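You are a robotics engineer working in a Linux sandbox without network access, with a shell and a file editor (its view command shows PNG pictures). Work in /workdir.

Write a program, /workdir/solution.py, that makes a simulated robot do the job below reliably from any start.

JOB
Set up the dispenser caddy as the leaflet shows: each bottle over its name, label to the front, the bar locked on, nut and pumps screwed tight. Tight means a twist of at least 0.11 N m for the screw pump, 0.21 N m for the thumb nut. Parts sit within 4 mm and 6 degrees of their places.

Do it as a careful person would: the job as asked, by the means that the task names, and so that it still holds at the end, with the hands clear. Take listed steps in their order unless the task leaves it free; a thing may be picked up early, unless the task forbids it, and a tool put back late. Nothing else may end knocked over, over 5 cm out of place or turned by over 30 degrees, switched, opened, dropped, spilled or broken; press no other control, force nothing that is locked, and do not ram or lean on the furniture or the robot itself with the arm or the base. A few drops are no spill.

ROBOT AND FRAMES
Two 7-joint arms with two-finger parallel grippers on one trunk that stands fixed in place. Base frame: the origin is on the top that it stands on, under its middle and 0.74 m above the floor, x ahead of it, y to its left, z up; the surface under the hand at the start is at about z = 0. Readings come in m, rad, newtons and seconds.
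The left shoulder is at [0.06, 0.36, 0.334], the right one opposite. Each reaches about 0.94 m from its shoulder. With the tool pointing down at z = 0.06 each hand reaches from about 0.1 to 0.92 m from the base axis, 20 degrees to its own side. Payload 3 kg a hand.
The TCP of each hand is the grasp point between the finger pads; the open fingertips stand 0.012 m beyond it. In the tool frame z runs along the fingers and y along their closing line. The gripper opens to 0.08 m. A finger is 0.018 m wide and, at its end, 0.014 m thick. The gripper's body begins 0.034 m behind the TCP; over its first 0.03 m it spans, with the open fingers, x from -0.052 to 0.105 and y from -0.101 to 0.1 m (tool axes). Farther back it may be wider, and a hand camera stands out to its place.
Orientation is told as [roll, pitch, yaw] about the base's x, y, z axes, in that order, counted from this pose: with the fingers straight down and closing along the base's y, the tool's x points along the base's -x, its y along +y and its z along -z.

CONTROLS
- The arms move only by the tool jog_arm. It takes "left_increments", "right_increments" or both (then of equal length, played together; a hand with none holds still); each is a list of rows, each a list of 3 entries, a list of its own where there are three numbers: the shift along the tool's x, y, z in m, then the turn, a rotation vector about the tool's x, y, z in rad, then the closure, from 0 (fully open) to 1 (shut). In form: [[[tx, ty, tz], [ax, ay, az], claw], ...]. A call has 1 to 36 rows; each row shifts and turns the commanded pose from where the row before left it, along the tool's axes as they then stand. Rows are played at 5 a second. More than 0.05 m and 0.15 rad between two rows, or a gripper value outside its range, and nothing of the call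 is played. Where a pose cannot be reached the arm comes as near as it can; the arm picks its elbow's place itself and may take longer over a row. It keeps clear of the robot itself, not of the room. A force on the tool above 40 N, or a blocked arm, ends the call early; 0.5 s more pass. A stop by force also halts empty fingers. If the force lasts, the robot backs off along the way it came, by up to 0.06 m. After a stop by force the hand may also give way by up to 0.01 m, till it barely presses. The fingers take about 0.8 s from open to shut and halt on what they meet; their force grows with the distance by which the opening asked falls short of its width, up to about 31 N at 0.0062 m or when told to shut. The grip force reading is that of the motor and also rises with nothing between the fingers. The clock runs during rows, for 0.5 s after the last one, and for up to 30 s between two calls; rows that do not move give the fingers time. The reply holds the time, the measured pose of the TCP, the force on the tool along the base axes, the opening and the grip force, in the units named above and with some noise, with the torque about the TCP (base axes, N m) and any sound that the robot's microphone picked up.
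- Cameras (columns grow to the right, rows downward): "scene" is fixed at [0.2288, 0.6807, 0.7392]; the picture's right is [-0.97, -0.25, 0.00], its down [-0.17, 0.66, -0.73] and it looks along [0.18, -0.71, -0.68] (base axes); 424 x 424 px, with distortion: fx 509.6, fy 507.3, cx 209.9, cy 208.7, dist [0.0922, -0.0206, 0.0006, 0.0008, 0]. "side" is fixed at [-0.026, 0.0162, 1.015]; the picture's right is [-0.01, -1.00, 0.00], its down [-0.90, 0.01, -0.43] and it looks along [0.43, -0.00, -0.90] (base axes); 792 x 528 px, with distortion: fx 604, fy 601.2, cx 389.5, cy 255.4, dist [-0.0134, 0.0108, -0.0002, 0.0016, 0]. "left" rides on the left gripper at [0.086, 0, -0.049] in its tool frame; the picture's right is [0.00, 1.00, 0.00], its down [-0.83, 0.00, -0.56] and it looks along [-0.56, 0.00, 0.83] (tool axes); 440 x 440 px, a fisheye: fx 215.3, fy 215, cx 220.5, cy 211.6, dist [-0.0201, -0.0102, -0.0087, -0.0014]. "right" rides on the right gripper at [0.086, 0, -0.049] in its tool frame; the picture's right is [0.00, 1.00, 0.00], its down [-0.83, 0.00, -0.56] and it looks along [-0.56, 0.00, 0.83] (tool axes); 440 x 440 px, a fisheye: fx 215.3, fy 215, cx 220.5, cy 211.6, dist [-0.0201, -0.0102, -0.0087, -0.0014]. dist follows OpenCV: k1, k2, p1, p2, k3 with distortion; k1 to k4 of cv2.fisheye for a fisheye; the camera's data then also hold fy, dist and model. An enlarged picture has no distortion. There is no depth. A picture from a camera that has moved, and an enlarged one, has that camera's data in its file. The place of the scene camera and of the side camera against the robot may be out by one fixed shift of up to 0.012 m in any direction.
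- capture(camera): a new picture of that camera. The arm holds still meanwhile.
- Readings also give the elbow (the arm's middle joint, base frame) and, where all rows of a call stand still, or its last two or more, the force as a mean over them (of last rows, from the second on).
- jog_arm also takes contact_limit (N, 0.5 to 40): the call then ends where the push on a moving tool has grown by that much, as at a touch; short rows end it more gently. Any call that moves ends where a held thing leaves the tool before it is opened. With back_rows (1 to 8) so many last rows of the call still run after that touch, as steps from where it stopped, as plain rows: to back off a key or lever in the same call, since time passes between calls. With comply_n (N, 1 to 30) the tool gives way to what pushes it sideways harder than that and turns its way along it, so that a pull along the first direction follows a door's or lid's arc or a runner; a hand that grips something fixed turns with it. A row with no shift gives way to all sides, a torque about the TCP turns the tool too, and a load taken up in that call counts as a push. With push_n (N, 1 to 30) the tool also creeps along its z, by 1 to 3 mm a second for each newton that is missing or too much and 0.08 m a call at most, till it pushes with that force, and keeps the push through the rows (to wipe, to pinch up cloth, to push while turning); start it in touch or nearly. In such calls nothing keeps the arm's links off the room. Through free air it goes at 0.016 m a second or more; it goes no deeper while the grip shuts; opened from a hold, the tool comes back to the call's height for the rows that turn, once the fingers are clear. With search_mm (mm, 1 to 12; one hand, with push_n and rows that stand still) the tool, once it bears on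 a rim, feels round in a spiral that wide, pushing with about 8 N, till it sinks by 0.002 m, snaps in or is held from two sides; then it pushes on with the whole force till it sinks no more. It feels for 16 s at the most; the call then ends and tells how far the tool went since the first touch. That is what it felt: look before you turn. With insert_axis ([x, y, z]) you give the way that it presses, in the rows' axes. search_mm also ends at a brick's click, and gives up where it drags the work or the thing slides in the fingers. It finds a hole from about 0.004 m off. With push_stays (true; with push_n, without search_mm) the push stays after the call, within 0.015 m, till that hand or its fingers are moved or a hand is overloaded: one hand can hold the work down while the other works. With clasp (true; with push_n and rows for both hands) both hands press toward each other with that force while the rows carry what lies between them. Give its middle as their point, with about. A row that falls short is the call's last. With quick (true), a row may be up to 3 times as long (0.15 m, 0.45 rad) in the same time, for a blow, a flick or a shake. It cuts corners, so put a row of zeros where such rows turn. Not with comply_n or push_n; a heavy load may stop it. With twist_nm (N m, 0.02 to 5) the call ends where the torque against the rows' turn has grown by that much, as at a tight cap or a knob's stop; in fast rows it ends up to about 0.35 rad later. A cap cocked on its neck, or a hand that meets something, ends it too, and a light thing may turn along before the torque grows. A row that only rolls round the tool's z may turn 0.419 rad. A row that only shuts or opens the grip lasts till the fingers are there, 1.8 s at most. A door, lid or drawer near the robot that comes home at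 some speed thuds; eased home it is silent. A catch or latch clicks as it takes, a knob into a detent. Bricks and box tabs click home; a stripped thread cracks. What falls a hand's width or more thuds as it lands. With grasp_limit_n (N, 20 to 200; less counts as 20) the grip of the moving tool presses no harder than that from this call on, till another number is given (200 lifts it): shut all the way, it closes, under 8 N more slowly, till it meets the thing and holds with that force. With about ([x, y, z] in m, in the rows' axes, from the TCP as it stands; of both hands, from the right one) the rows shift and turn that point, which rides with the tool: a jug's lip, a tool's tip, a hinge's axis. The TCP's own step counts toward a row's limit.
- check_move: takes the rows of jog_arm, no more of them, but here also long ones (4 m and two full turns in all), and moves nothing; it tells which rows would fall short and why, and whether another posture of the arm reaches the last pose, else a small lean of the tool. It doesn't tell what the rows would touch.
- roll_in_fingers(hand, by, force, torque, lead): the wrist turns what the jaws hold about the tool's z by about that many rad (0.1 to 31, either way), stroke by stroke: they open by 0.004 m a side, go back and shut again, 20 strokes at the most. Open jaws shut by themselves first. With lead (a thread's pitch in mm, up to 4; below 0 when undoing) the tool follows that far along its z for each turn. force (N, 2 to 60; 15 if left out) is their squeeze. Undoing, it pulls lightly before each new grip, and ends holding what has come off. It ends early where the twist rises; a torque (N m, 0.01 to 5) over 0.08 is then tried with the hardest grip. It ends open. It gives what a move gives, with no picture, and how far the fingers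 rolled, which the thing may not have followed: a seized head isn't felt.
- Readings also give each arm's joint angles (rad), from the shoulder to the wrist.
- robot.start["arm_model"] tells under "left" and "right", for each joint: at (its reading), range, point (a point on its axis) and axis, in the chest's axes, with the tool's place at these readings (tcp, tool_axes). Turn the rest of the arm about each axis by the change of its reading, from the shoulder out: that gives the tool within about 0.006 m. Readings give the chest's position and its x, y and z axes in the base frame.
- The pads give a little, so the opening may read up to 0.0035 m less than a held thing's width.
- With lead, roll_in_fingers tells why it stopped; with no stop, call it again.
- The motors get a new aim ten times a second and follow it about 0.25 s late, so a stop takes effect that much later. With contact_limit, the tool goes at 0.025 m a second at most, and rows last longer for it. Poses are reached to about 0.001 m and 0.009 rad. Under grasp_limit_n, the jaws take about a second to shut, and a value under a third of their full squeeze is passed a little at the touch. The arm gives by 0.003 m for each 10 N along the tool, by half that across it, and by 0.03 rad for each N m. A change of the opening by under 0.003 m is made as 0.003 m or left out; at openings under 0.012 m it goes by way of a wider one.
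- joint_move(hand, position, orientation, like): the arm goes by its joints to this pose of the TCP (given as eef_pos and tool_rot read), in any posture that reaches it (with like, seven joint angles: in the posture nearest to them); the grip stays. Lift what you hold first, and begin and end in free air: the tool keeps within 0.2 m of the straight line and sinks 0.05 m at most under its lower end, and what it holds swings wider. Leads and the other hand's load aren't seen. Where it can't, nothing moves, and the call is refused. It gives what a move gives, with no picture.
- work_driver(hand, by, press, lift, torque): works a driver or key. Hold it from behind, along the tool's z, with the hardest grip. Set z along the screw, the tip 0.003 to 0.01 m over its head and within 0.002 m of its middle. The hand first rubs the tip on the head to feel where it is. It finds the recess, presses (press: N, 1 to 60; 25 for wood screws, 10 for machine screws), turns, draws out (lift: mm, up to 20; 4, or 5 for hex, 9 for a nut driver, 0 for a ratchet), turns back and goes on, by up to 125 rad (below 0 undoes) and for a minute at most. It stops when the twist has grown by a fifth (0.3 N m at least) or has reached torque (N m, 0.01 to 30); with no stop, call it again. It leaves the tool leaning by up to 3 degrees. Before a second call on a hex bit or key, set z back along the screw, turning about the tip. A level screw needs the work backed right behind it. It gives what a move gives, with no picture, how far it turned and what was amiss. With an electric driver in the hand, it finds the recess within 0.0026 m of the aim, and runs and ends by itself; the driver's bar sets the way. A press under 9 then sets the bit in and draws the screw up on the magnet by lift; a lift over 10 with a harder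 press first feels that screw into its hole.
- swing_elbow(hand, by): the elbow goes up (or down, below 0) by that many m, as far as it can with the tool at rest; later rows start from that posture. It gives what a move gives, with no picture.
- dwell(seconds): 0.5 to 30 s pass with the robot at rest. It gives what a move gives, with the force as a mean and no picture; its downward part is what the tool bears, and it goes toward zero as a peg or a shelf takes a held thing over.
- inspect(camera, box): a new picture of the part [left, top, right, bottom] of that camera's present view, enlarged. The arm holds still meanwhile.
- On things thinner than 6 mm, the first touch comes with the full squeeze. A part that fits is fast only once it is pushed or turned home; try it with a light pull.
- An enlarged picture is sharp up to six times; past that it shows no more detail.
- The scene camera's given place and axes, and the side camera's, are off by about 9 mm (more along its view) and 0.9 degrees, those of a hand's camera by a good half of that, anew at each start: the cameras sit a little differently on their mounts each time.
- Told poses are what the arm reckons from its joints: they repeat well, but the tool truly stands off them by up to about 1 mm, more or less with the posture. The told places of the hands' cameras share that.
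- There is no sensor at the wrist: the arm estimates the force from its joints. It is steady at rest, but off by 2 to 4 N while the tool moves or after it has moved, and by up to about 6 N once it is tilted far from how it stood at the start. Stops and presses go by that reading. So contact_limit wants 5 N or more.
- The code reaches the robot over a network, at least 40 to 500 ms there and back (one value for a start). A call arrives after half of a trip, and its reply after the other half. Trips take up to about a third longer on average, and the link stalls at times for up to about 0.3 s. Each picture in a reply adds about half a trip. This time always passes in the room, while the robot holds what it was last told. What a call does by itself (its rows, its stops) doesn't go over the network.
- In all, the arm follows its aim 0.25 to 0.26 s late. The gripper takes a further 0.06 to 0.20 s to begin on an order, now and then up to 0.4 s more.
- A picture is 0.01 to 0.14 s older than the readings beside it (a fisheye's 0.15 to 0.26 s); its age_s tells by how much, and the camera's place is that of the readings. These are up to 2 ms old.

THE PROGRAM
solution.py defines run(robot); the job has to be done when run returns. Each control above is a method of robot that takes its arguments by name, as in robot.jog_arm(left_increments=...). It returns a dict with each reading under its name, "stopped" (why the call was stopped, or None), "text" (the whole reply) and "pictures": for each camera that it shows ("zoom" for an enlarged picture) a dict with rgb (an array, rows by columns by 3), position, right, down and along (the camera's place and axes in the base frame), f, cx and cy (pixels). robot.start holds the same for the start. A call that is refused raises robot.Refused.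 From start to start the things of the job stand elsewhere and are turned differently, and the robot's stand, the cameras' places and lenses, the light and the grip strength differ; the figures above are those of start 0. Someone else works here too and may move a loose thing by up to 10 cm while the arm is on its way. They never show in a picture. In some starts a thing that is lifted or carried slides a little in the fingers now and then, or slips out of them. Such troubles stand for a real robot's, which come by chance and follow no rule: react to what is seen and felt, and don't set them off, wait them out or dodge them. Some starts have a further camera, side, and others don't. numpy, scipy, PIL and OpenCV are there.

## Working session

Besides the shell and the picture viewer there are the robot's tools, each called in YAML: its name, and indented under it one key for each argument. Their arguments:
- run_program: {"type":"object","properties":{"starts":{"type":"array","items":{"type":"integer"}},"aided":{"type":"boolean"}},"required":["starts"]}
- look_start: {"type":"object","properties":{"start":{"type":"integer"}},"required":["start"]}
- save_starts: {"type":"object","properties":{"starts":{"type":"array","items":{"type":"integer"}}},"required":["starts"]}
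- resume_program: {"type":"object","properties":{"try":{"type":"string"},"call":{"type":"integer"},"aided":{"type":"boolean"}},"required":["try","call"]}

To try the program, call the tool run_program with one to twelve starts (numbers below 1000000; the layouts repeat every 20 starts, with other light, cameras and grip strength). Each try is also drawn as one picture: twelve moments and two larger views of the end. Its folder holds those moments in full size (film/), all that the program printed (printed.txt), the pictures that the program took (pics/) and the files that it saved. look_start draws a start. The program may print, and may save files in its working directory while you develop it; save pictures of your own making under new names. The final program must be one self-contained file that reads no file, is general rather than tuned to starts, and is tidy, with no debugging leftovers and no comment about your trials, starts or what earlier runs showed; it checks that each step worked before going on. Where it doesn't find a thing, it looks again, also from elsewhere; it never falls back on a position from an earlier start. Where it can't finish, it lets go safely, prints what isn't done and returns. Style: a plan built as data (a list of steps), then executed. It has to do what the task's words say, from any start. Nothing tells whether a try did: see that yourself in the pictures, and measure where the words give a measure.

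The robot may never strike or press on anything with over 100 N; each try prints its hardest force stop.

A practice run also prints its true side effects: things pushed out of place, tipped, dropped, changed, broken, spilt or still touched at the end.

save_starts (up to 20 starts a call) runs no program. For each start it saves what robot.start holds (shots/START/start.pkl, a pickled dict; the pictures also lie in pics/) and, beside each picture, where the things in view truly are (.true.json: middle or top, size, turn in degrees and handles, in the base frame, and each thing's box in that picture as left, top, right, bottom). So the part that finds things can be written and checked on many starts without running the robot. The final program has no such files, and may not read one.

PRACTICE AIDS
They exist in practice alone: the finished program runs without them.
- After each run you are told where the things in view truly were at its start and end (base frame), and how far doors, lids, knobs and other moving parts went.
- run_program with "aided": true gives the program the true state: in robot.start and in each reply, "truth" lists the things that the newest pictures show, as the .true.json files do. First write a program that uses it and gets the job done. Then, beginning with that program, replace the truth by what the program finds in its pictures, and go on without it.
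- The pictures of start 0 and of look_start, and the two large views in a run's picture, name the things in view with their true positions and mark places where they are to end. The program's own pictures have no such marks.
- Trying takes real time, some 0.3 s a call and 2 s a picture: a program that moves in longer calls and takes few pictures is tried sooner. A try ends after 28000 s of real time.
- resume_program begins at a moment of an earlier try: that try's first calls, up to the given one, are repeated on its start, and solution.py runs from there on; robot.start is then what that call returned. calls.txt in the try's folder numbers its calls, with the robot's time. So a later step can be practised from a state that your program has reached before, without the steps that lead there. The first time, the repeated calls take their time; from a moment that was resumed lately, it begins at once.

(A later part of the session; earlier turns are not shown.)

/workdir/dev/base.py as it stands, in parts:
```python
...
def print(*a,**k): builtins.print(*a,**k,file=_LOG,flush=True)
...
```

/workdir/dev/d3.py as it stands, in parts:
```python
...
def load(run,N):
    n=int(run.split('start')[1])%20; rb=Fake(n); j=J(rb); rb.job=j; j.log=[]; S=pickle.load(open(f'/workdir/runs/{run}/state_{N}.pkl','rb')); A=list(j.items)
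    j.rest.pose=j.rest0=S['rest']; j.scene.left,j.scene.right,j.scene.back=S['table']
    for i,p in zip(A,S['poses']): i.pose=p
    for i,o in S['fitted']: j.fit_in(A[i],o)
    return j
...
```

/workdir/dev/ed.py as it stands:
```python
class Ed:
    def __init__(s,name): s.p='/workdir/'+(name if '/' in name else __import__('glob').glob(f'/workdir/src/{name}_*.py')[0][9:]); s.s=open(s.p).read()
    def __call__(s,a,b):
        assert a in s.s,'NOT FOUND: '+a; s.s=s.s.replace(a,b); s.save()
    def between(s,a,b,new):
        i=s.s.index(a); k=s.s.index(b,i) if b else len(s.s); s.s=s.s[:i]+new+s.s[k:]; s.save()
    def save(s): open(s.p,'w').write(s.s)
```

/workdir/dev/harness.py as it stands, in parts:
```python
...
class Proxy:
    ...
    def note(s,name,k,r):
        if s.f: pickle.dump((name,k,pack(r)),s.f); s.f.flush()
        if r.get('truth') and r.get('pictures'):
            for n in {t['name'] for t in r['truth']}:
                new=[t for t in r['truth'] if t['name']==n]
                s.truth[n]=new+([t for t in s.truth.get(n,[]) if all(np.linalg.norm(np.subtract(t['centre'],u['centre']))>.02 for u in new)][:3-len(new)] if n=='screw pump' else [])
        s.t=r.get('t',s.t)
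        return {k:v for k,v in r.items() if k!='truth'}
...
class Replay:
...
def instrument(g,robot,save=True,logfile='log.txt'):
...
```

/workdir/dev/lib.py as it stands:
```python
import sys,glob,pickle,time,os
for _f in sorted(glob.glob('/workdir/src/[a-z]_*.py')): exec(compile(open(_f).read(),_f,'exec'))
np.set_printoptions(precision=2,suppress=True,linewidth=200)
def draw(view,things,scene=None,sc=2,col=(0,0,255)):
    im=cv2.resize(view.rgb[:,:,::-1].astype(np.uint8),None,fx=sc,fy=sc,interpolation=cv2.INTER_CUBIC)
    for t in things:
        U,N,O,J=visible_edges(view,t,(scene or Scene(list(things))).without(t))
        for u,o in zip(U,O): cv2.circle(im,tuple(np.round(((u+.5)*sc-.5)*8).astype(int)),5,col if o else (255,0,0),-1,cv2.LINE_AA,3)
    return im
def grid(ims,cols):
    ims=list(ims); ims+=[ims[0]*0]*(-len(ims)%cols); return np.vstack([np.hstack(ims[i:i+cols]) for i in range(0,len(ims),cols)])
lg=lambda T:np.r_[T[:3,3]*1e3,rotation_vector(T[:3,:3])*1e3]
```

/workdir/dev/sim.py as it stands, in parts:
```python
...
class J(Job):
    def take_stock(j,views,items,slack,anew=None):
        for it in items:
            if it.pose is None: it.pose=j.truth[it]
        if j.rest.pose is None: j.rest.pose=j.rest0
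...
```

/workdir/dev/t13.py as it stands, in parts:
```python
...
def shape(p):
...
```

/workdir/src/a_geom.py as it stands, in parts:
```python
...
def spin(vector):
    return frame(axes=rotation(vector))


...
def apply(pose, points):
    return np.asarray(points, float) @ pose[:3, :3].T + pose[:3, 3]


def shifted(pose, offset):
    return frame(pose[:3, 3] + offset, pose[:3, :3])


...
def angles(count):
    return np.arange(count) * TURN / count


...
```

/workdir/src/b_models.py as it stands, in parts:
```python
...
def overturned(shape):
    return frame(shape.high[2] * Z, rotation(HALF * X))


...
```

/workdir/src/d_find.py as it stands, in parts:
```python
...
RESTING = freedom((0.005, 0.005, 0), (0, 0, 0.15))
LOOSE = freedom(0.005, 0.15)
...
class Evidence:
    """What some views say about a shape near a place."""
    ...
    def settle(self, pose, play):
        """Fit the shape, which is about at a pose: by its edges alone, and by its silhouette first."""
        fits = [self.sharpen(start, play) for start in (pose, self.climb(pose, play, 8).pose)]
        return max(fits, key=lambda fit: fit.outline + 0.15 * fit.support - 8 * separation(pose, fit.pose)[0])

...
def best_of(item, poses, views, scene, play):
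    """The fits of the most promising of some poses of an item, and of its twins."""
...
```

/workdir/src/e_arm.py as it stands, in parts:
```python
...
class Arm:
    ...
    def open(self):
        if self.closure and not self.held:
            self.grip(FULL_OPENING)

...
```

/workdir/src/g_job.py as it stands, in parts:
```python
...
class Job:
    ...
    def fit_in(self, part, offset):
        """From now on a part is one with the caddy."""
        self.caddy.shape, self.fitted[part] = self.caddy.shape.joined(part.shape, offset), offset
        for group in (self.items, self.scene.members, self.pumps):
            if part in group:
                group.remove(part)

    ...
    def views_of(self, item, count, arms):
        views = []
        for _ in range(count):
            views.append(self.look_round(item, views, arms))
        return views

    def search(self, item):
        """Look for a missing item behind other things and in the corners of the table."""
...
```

View /workdir/dev/v/a.png

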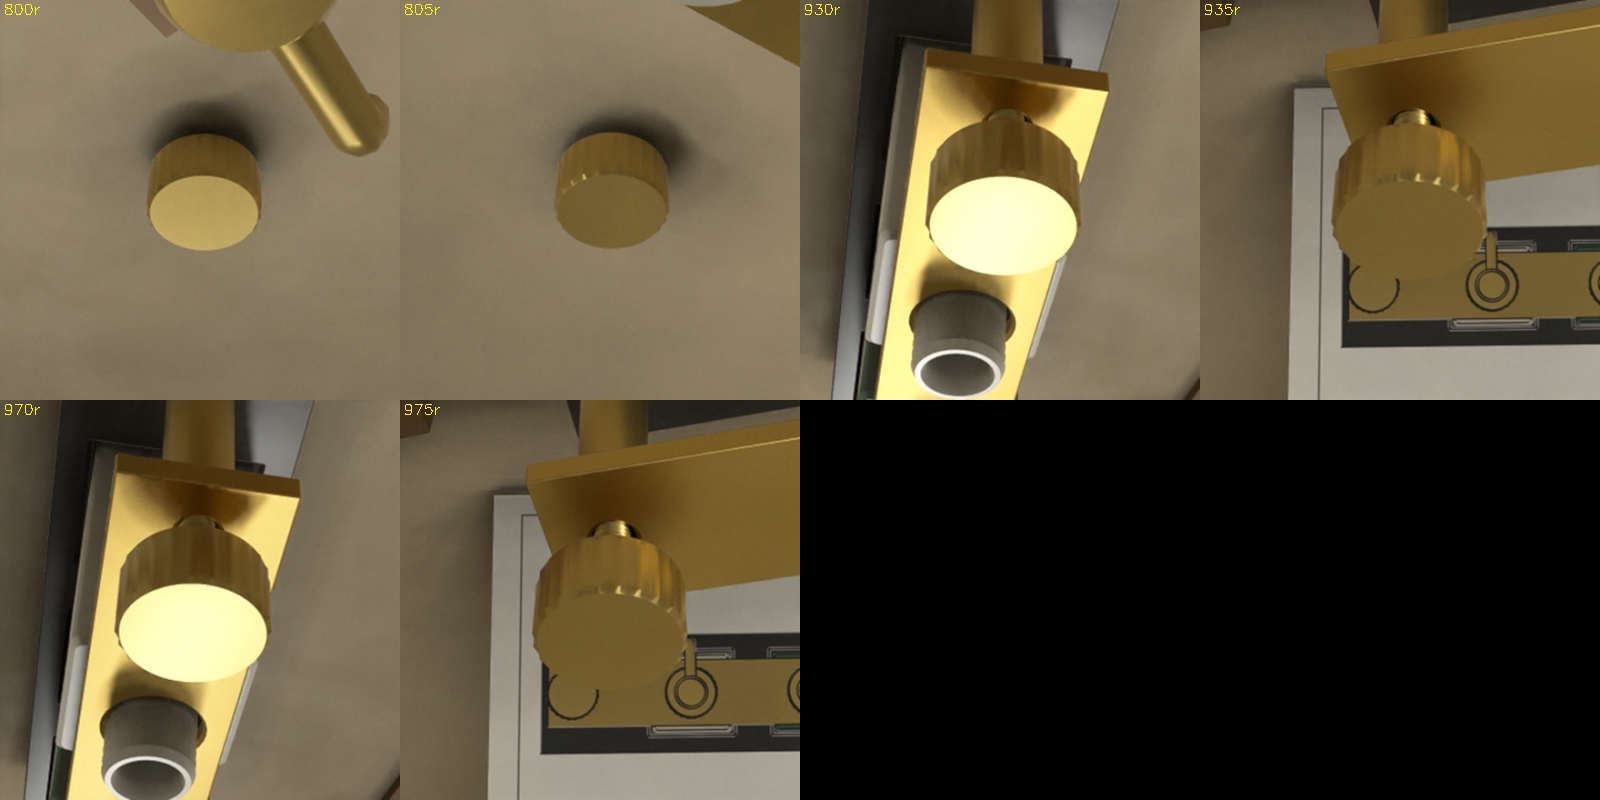

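```bash
cd /workdir && python3 - <<'E'
import glob,re,numpy as np
R=[]
for f in sorted(glob.glob('runs/028_*/log.txt')+glob.glob('runs/030_*/log.txt')):
    for l in open(f):
        m=re.search(r'\[ *(\d+) .*locate (.*?) v(\d) s(\S+) m(\S+) o(\S+) sc(\S+) .*t(\S+) err\[(.*?)\] dy(-?\d+) T(\d+)',l)
        if m: R.append((f[5:16],int(m[1]),m[2],int(m[3]),float(m[4]),float(m[5]),float(m[6]),int(m[7]),round(np.linalg.norm(np.array(m[9].split(),float))),round(float(m[8])-int(m[11]))))
T=[r for r in R if r[8]<15]; F=[r for r in R if r[8]>=15]
print(len(T),len(F)); print('low match'); [print(r) for r in sorted(T,key=lambda r:r[5])[:8]]
print('low outline'); [print(r) for r in sorted(T,key=lambda r:r[6])[:10]]
print('low support'); [print(r) for r in sorted(T,key=lambda r:r[4])[:6]]
print('tilt wrong'); [print(r) for r in T if abs(r[9])>8]
print('false'); [print(r) for r in F if r[6]>.3][:20]
E
```

```text
375 15
low match
('030_start19', 91, 'pump', 4, 0.3, 0.49, 0.76, 5, 2, 0)
('028_start2/', 96, 'pump', 4, 0.4, 0.52, 0.78, 9, 1, 0)
('030_start19', 91, 'nut', 4, 0.4, 0.52, 0.73, 6, 6, 90)
('030_start0/', 92, 'pump', 4, 0.4, 0.53, 0.75, 5, 3, 0)
('030_start7/', 888, 'pump', 2, 0.4, 0.55, 0.73, 13, 1, 0)
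('028_start2/', 96, 'nut', 4, 0.4, 0.56, 0.7, 6, 7, 75)
('030_start7/', 96, 'pump', 4, 0.4, 0.58, 0.69, 6, 1, 0)
('028_start10', 91, 'pump', 4, 0.5, 0.62, 0.8, 13, 2, 0)
low outline
('030_start1/', 17, 'shampoo bottle', 4, 0.4, 0.66, 0.5, 26, 6, 0)
('030_start19', 17, 'body wash bottle', 4, 0.5, 0.88, 0.5, 46, 12, 0)
('028_start13', 843, 'pump', 2, 0.3, 0.86, 0.51, 9, 2, 0)
('028_start2/', 22, 'body wash bottle', 4, 0.5, 0.87, 0.51, 38, 7, 0)
('030_start0/', 18, 'conditioner bottle', 4, 0.4, 0.64, 0.51, 36, 8, 0)
('028_start9/', 234, 'conditioner bottle', 4, 0.8, 0.84, 0.52, 136, 1, 0)
('030_start0/', 18, 'shampoo bottle', 4, 0.5, 0.63, 0.52, 41, 2, 0)
('030_start17', 144, 'shampoo bottle', 2, 0.8, 0.85, 0.52, 120, 2, 0)
('030_start4/', 806, 'nut', 2, 0.7, 0.82, 0.52, 12, 4, 54)
('030_start17', 483, 'body wash bottle', 2, 0.6, 0.88, 0.53, 62, 2, 0)
low support
('030_start7/', 773, 'pump', 2, 0.0, 0.82, 0.68, 1, 1, 0)
('028_start3/', 536, 'nut', 2, 0.1, 0.93, 0.63, 2, 2, 4)
('030_start17', 952, 'nut', 4, 0.1, 0.9, 0.78, 2, 3, 0)
('030_start17', 1025, 'nut', 4, 0.1, 0.91, 0.78, 2, 4, 0)
('030_start19', 725, 'nut', 4, 0.1, 0.93, 0.67, 2, 2, 0)
('030_start19', 779, 'nut', 4, 0.1, 0.94, 0.75, 2, 2, 0)
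tilt wrong
('028_start2/', 96, 'nut', 4, 0.4, 0.56, 0.7, 6, 7, 75)
('030_start19', 91, 'nut', 4, 0.4, 0.52, 0.73, 6, 6, 90)
('030_start19', 394, 'nut', 2, 0.7, 0.78, 0.56, 8, 5, 90)
('030_start4/', 91, 'nut', 4, 0.8, 0.86, 0.83, 14, 6, 54)
('030_start4/', 806, 'nut', 2, 0.7, 0.82, 0.52, 12, 4, 54)
false
('030_start17', 90, 'pump', 4, 0.6, 0.79, 0.66, 5, 65, 90)
('030_start19', 17, 'shampoo bottle', 4, 0.6, 0.8, 0.54, 39, 16, 0)
('030_start19', 17, 'conditioner bottle', 4, 0.4, 0.7, 0.57, 39, 15, 0)
('030_start4/', 936, 'nut', 2, 0.2, 0.36, 0.76, 0, 250, 105)
('030_start4/', 976, 'nut', 2, 0.2, 0.39, 0.73, 0, 252, 90)
('030_start4/', 1016, 'nut', 2, 0.2, 0.39, 0.63, 0, 256, 54)
('030_start4/', 1036, 'nut', 2, 0.2, 0.38, 0.68, 0, 251, 90)
('030_start4/', 1091, 'nut', 2, 0.2, 0.35, 0.7, 0, 255, 75)
('030_start4/', 1111, 'nut', 2, 0.1, 0.31, 0.68, 0, 252, 105)
('030_start4/', 1166, 'nut', 2, 0.1, 0.32, 0.79, 0, 236, 74)
('030_start4/', 1188, 'nut', 2, 0.2, 0.34, 0.8, 0, 244, 107)
```

```bash
cd /workdir/dev && cat > /tmp/e2.py <<'E'
from ed import Ed
a,b,d,e,f,g=map(Ed,'abdefg')
d("""        return self.score * (0.2 + self.outline)
""","""        return self.good, self.score * (0.2 + self.outline) ** 2
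""")
d("return self.support > 0.1 and self.outline > 0.33","return self.support > 0.1 and self.match > 0.42 and self.outline > 0.33")
d("return self.match > 0.65 and self.outline > 0.52","return self.support > -0.15 and self.match > 0.65 and self.outline > 0.52")
d("""    if item.spots and best.pose is not None:
        free = Evidence(item.shape, apply(best.pose, item.shape.middle), views, scene).settle(best.pose, LOOSE)
""","""    if item.spots and best.pose is not None:
        middle = apply(best.pose, item.shape.middle)
        for rest in item.rests if item.shape.turned and middle[2] < 0.03 else ():
            poses = [spin(yaw * Z) @ rest for yaw in angles(8)]
            poses = [shifted(pose, (middle - apply(pose, item.shape.middle)) * (1, 1, 0)) for pose in poses]
            best = max([best] + best_of(item, poses, views, scene, RESTING), key=lambda fit: fit.merit)
        free = Evidence(item.shape, middle, views, scene).settle(best.pose, LOOSE)
""")
b("rests=rests, twins=[overturned(shape)], same","rests=rests, same")
E
PYTHONPATH=. python3 /tmp/e2.py; cat t11.py | cut -c1-260; sed -n 1,30p t6.py | cut -c1-220
```

```text
"""t11.py RUN call,call[,call] ... : take_stock from scratch-ish on recorded views"""
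import sys; sys.path.insert(0,'/workdir/dev')
import bench,t6
from bench import *
run='/workdir/runs/'+sys.argv[1]; groups=[list(map(int,a.split(','))) for a in sys.argv[2:]]
V,M=views_of(run,0,max(map(max,groups))+2); n0=mounts(run,M)
for v in V[:6]: v.materials
g=vars(t6); P=harness.instrument(g,harness.Replay(run+'/calls.pkl',0),False,None)
if os.environ.get('DBG'): g['hook'](g,'best_of',lambda r,item,poses,*a:[print('      cand',len(poses),f's{f.support:.2f} m{f.match:.2f} o{f.outline:.2f} sc{f.score*1e4:.1f}',g['err'](item,f.pose)) for f in r])
for grp in groups:
    job=g['Job'](P); job.scene.left,job.scene.right,job.scene.back=.7,-.6,.73
    views=[max((v for v in V if v.i<=c),key=lambda v:v.i) for c in grp]
    P.truth={}
    for v in V:
        if v.i<=views[-1].i and v.truth: P.note('x',{},dict(truth=v.truth,pictures={'a':1}))
    T=[t for ts in P.truth.values() for t in ts]; pumps=list(job.pumps)
    for it in true_items(T):
        tgt=pumps.pop(0) if it.name=='pump' else next(i for i in job.items if i.name==it.name or (it.name=='stand' and i is job.stand))
        tgt.pose=nudged(it.pose,np.r_[.001,-.001,0,0,0,.01],it.middle)
    print('---',grp,[(i.name,i.pose is not None) for i in job.items if i.pose is None])
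    for p in [*job.bottles.values(),job.bar,job.nut]:
        if p.pose is not None and p.goals[0].holds(p): job.fit_in(p,p.goals[0].offset if p is not job.nut else frame((POST,0,BAR_TOP)))
    c=np.mean([v.detail.eye+v.detail.pose[:3,2]*.25 for v in views],0)
    for it in job.items:
        if it.pose is None or it is job.leaflet: continue
        if all(v.detail.sees(it.middle[None])[0] for v in views):
            print('ITEM',it.name,g['err'](it)); job.take_stock(views,[it],.001,it); print('  ->',g['err'](it))
    job.take_stock(views,[job.caddy],.001); print('  caddy->',g['err'](job.caddy))
    if os.environ.get('PIC'):
        ims=[]
        for v in views:
            ev=evidence_on(job.caddy,[v],job.scene) if job.caddy.pose is not None else None
            ims+=[cv2.resize(draw(w,[t for t in job.items if t.pose is not None and t is not job.leaflet],sc=1),(500,500),interpolation=cv2.INTER_AREA) for w in (v,v.detail)]
        cv2.imwrite('v/a.png',grid(ims,2))
    if os.environ.get('WIN'):
        it=[p for p in job.pumps if p.pose is not None and all(v.detail.sees(p.middle[None])[0] for v in views)][0]; ims=[]
        ev=evidence_on(it,views,job.scene)
        for w,v in zip(ev.windows,views):
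            rgb=sample(v.rgb,v.pixels(w.rays@v.pose[:3,:3]))[...,::-1].astype(np.uint8)
            ims+=[rgb,np.dstack([w.seen[...,0]*255]*3).astype(np.uint8)]
            for z in (.1145,.107):
                P_=standing(np.r_[it.pose[:2,3],z],heading(it.pose[:3,0])); spot,d=w.paint(it.shape,P_); im=np.dstack([(w.fresh[...,0]+1)*127]*3).astype(np.uint8)
                vis=d<w.limit[spot]; im[spot[0][vis],spot[1][vis],0]=255*(spot[2][vis]==0); im[spot[0][vis],spot[1][vis],1]//=2; ims.append(im); print(z,np.array(w.tally(it.shape,P_))*1e4)
        cv2.imwrite('v/a.png',grid([cv2.resize(i,(300,300),interpolation=cv2.INTER_NEAREST) for i in ims],4))
    if os.environ.get('CAD'):
        it=job.caddy; it.pose=true_items(P.truth['dispenser caddy'])[0].pose; ims=[]; ev=evidence_on(it,views,job.scene); print(it.shape.colours)
        for w,v in zip(ev.windows,views):
            rgb=sample(v.rgb,v.pixels(w.rays@v.pose[:3,:3]))[...,::-1].astype(np.uint8)
            spot,d=w.paint(it.shape,it.pose); im=rgb//2; vis=d<w.limit[spot]; im[spot[0][vis],spot[1][vis]]=np.c_[0*d,w.seen[spot]*255,255-w.seen[spot]*255][vis]; ims+=[rgb,im]; print(np.array(w.tally(it.shape,it.pose))*1e4)
        cv2.imwrite('v/a.png',grid([cv2.resize(i,(450,450),interpolation=cv2.INTER_NEAREST) for i in ims],2))
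import sys; sys.path.insert(0,'/workdir/dev')
exec(open('/workdir/dev/lib.py').read())
import harness
def views_of(run,lo=0,hi=10**9):
    """(index, side, View with detail, truth) for every capture in a run"""
    R=list(harness.records(run+'/calls.pkl')); M={'left':Camera(),'right':Camera()}
    class Rb: start=R[0][2]
    rig=Rig(Rb); out=[]
    for i,(n,k,r) in enumerate(R):
        if 'refused' in r: continue
        rig.readings.update(r)
        if not lo<=i<=hi: continue
        if n=='capture':
            v=View(harness.unpack(r)['pictures'][k['camera']],M[k['camera']],[t for a in rig.arms.values() for t in a.body()])
            v.i,v.side,v.truth,v.hand,v.opening=i,k['camera'],r.get('truth'),rig.arms[k['camera']].pose,rig.arms[k['camera']].opening; out.append(v)
        if n=='inspect' and out: out[-1].detail=View(harness.unpack(r)['pictures']['zoom'],out[-1].camera,out[-1].screens)
    return out,M
if __name__=='__main__':
    V,M=views_of('runs/024_start13',26,218)
    V=[v for v in V if v.detail]
    print([(v.i,v.side[0]) for v in V])
    M['right'].error=frame(np.array([.3,-.5,6.6])*1e-3,rotation(np.array([3.3,5.3,4.7])*1e-3))
    M['left'].error=frame(np.array([3.7,-.2,-4])*1e-3,rotation(np.array([11.3,9.5,.3])*1e-3))
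    c=Item(caddy_shape(),standing((.3997,.004,0),np.radians(-119.7))); ims=[]
    for v in V[:4]+V[8:12]:
        f=settle(c.shape,c.pose,[v],Scene(robot_body()),freedom(.003,.02))
        print(v.i,v.side,v.detail.size,f.support,f.outline,step_between(c.pose,f.pose,c.middle)*1e3)
        ims.append(cv2.resize(draw(v.detail,[Thing(c.shape,f.pose)],sc=1),(480,480),interpolation=cv2.INTER_AREA))
    cv2.imwrite('v/a.png',grid(ims,4))
```

```bash
cd /workdir/dev && cat > /tmp/e3.py <<'E'
from ed import Ed
a,b,d,e,f,g=map(Ed,'abdefg')
d("""        return self.good, self.score * (0.2 + self.outline) ** 2
""","""        return (self.score + 2e-4 * self.good) * (0.2 + self.outline)
""")
E
PYTHONPATH=. python3 /tmp/e3.py; cat > t16.py <<'E'
"""t16.py RUN STATE item[:lost] call,call ... : find an item anew on recorded views, from a recorded state"""
import sys; sys.path.insert(0,'/workdir/dev')
import bench,t6
from bench import *
run='/workdir/runs/'+sys.argv[1]; groups=[list(map(int,a.split(','))) for a in sys.argv[4:]]; name,*lost=sys.argv[3].split(':')
V,M=views_of(run,min(map(min,groups))-6,max(map(max,groups))+2); S=pickle.load(open(f'{run}/state_{sys.argv[2]}.pkl','rb'))
for s,(e,t) in zip(('left','right'),S['cams']): M[s].error,M[s].table=e,t
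g=vars(t6); P=harness.instrument(g,harness.Replay(run+'/calls.pkl',0),False,None)
if os.environ.get('DBG'): g['hook'](g,'best_of',lambda r,item,poses,*a:[print('      cand',len(poses),f's{f.support:.2f} m{f.match:.2f} o{f.outline:.2f} sc{f.score*1e4:.1f}',g['err'](item,f.pose)) for f in r])
for grp in groups:
    j=g['Job'](P); j.rest.pose=S['rest']; j.scene.left,j.scene.right,j.scene.back=S['table']
    for i,p in zip(j.all,S['poses']): i.pose=p
    for i,o in S['fitted']: j.fit_in(j.all[i],o)
    views=[max((v for v in V if v.i<=c),key=lambda v:v.i) for c in grp]
    for v in views:
        if v.truth: P.note('x',{},dict(truth=v.truth,pictures={'a':1}))
    it=j.all[int(name)] if name.isdigit() else j.bottles.get(name) or getattr(j,name)
    if lost: it.pose=None
    j.take_stock(views,[it],.001,it); print('  ->',g['err'](it))
    if os.environ.get('PIC'): cv2.imwrite('v/a.png',grid([cv2.resize(draw(w,[t for t in j.items if t.pose is not None and t is not j.leaflet],sc=1),(440,440),interpolation=cv2.INTER_AREA) for v in views for w in (v,v.detail or v)],4))
E
export OMP_NUM_THREADS=1; (DBG=1 python3 t16.py 030_start4 806 nut 802,806; python3 t16.py 030_start4 806 nut:lost 932,936 972,976 ) 2>&1 | cut -c1-150 & (ls ../runs/030_start19 | grep state_3; DBG=1 python3 t16.py 030_start19 394 nut 390,394 2>&1 | cut -c1-150 > /tmp/o2); wait; cat /tmp/o2
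```

```text
state_328.pkl
state_338.pkl
state_384.pkl
state_394.pkl
      cand 1 s0.78 m0.84 o0.51 sc12.3 [217.4 -70.    7.3] y54 t53.9 err[-0.5  2.3  2.5] dy63 T0
      cand 2 s-0.02 m0.80 o0.34 sc-0.0 [355.  -40.1  87.8] y-62 t0.0 err[130.   36.9  87.3] dy-53 T0
      cand 40 s0.79 m0.84 o0.63 sc12.7 [225.9 -76.3  -0. ] y50 t0.0 err[ 0.9  0.7 -0.5] dy59 T0
      cand 8 s0.79 m0.84 o0.62 sc12.7 [225.8 -76.2   0. ] y-14 t0.0 err[ 0.8  0.8 -0.5] dy-5 T0
      cand 8 s0.68 m0.79 o0.29 sc10.7 [221.2 -80.5  21. ] y0 t180.0 err[-3.8 -3.5 -0.5] dy9 T0
      cand 8 s0.78 m0.85 o0.50 sc11.8 [214.  -74.3  14.8] y73 t90.0 err[-1.  -0.5  3.8] dy82 T0
      cand 8 s0.66 m0.78 o0.34 sc10.7 [241.6 -74.4  19.5] y-89 t105.0 err[6.5 2.5 5.8] dy-80 T0
      cand 8 s0.77 m0.84 o0.49 sc12.2 [218.8 -68.8   7.3] y49 t53.9 err[0.2 2.6 2.5] dy58 T0
[   0     0    5]  locate nut v2 s0.8 m0.84 o0.63 sc13 [225.9 -76.3  -0. ] y50 t0.0 err[ 0.9  0.7 -0.5] dy59 T0
  -> [225.9 -76.3  -0. ] y50 t0.0 err[ 0.9  0.7 -0.5] dy59 T0
[   0     0    6]  locate nut v2 s0.2 m0.35 o0.82 sc0 [330.2 175.3  14.8] y-132 t90.0 err[ -28.6  227.3 -107.2] dy32 T0
  -> None
[   0     0   12]  locate nut v2 s0.2 m0.38 o0.76 sc0 [311.9 178.5  19.5] y107 t105.0 err[ -29.4  226.5 -105.2] dy-89 T0
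  -> None
      cand 1 s0.72 m0.76 o0.58 sc8.5 [ 200.9 -268.8   14.8] y130 t90.0 err[-2.   0.9  3.8] dy-128 T0
      cand 8 s0.71 m0.75 o0.66 sc8.6 [ 210.8 -261.3    0. ] y-14 t0.0 err[-0.2  1.7 -0.5] dy88 T0
      cand 8 s0.73 m0.77 o0.39 sc8.6 [ 209.3 -267.9   21. ] y-6 t180.0 err[-1.7 -4.9 -0.5] dy96 T0
      cand 8 s0.71 m0.75 o0.60 sc8.5 [ 202.5 -271.    14.8] y143 t90.0 err[-2.2  0.4  3.8] dy-115 T0
      cand 8 s0.73 m0.77 o0.52 sc8.3 [ 204.  -268.8   19.5] y143 t105.0 err[-1.   2.3  5.8] dy-115 T0
      cand 8 s0.71 m0.76 o0.60 sc8.5 [ 200.6 -261.4    7.3] y97 t53.9 err[-2.   2.7  2.5] dy-161 T0
[   0     0    3]  locate nut v2 s0.7 m0.75 o0.66 sc9 [ 210.8 -261.3    0. ] y-14 t0.0 err[-0.2  1.7 -0.5] dy88 T0
  -> [ 210.8 -261.3    0. ] y136 t0.0 err[-0.2  1.7 -0.5] dy-122 T0
```

```bash
cd /workdir/dev && export OMP_NUM_THREADS=1; (DBG=1 python3 t16.py 030_start4 806 nut:lost 932,936 972,976 ) 2>&1 | cut -c1-150 & (PIC=1 python3 t16.py 030_start19 394 nut 390,394 2>&1 | cut -c1-150 > /tmp/o2); wait; ls ../runs/030_start4 | grep state_ | tr '\n' ' '
```

```text
      cand 2 s0.00 m0.62 o0.25 sc0.0 [351.  -43.5  86.5] y-59 t0.0 err[ -0.    1.5 -25. ] dy105 T0
      cand 40 s0.20 m0.37 o0.71 sc0.4 [325.5 191.2   7.3] y-27 t53.9 err[ -29.5  228.7 -108.5] dy137 T0
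      cand 40 s0.18 m0.35 o0.78 sc0.4 [315.1 178.9  26.1] y3 t78.4 err[-30.4 215.2 -93.8] dy167 T0
      cand 8 s0.19 m0.36 o0.77 sc0.4 [320.4 184.8   0. ] y11 t0.0 err[ -30.6  229.8 -111.5] dy175 T0
      cand 8 s0.20 m0.38 o0.79 sc0.4 [319.6 189.3  21. ] y10 t180.0 err[ -31.4  234.3 -111.5] dy174 T0
      cand 8 s0.18 m0.35 o0.82 sc0.4 [330.2 175.3  14.8] y-132 t90.0 err[ -28.6  227.3 -107.2] dy32 T0
      cand 8 s0.19 m0.38 o0.70 sc0.4 [319.9 167.2  19.5] y179 t105.0 err[ -30.9  222.3 -105.2] dy-17 T0
      cand 8 s0.19 m0.36 o0.68 sc0.4 [317.4 193.9   7.3] y16 t53.9 err[ -31.2  230.7 -108.5] dy-180 T0
[   0     0    6]  locate nut v2 s0.2 m0.35 o0.82 sc0 [330.2 175.3  14.8] y-132 t90.0 err[ -28.6  227.3 -107.2] dy32 T0
  -> None
      cand 2 s0.00 m0.60 o0.22 sc0.0 [351.5 -42.3  84.9] y-63 t0.0 err[  0.5   2.7 -26.6] dy101 T0
      cand 40 s0.21 m0.43 o0.71 sc0.4 [312.9 172.6  14.8] y126 t90.0 err[ -29.6  223.8 -107.2] dy-70 T0
      cand 40 s0.19 m0.38 o0.69 sc0.4 [320.5 188.2  18.6] y-176 t74.6 err[ -29.5  223.1 -100.6] dy-12 T0
      cand 8 s0.20 m0.40 o0.00 sc0.4 [320.3 185.7   0. ] y11 t0.0 err[ -30.7  230.7 -111.5] dy175 T0
      cand 8 s0.21 m0.42 o0.78 sc0.4 [319.1 192.   21. ] y12 t180.0 err[ -31.9  237.  -111.5] dy176 T0
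      cand 8 s0.20 m0.39 o0.74 sc0.4 [312.9 181.1  14.8] y97 t90.0 err[ -27.7  227.4 -107.2] dy-99 T0
      cand 8 s0.20 m0.38 o0.76 sc0.4 [311.9 178.5  19.5] y107 t105.0 err[ -29.4  226.5 -105.2] dy-89 T0
      cand 8 s0.20 m0.39 o0.64 sc0.4 [332.7 178.2   7.3] y-100 t53.9 err[ -26.7  224.7 -108.5] dy64 T0
[   0     0   12]  locate nut v2 s0.2 m0.38 o0.76 sc0 [311.9 178.5  19.5] y107 t105.0 err[ -29.4  226.5 -105.2] dy-89 T0
  -> None
state_105.pkl state_143.pkl state_189.pkl state_233.pkl state_281.pkl state_363.pkl state_446.pkl state_508.pkl state_558.pkl state_568.pkl state_631.pkl state_642.pkl state_694.pkl state_742.pkl state_752.pkl state_796.pkl state_806.pkl state_852.pkl 
```

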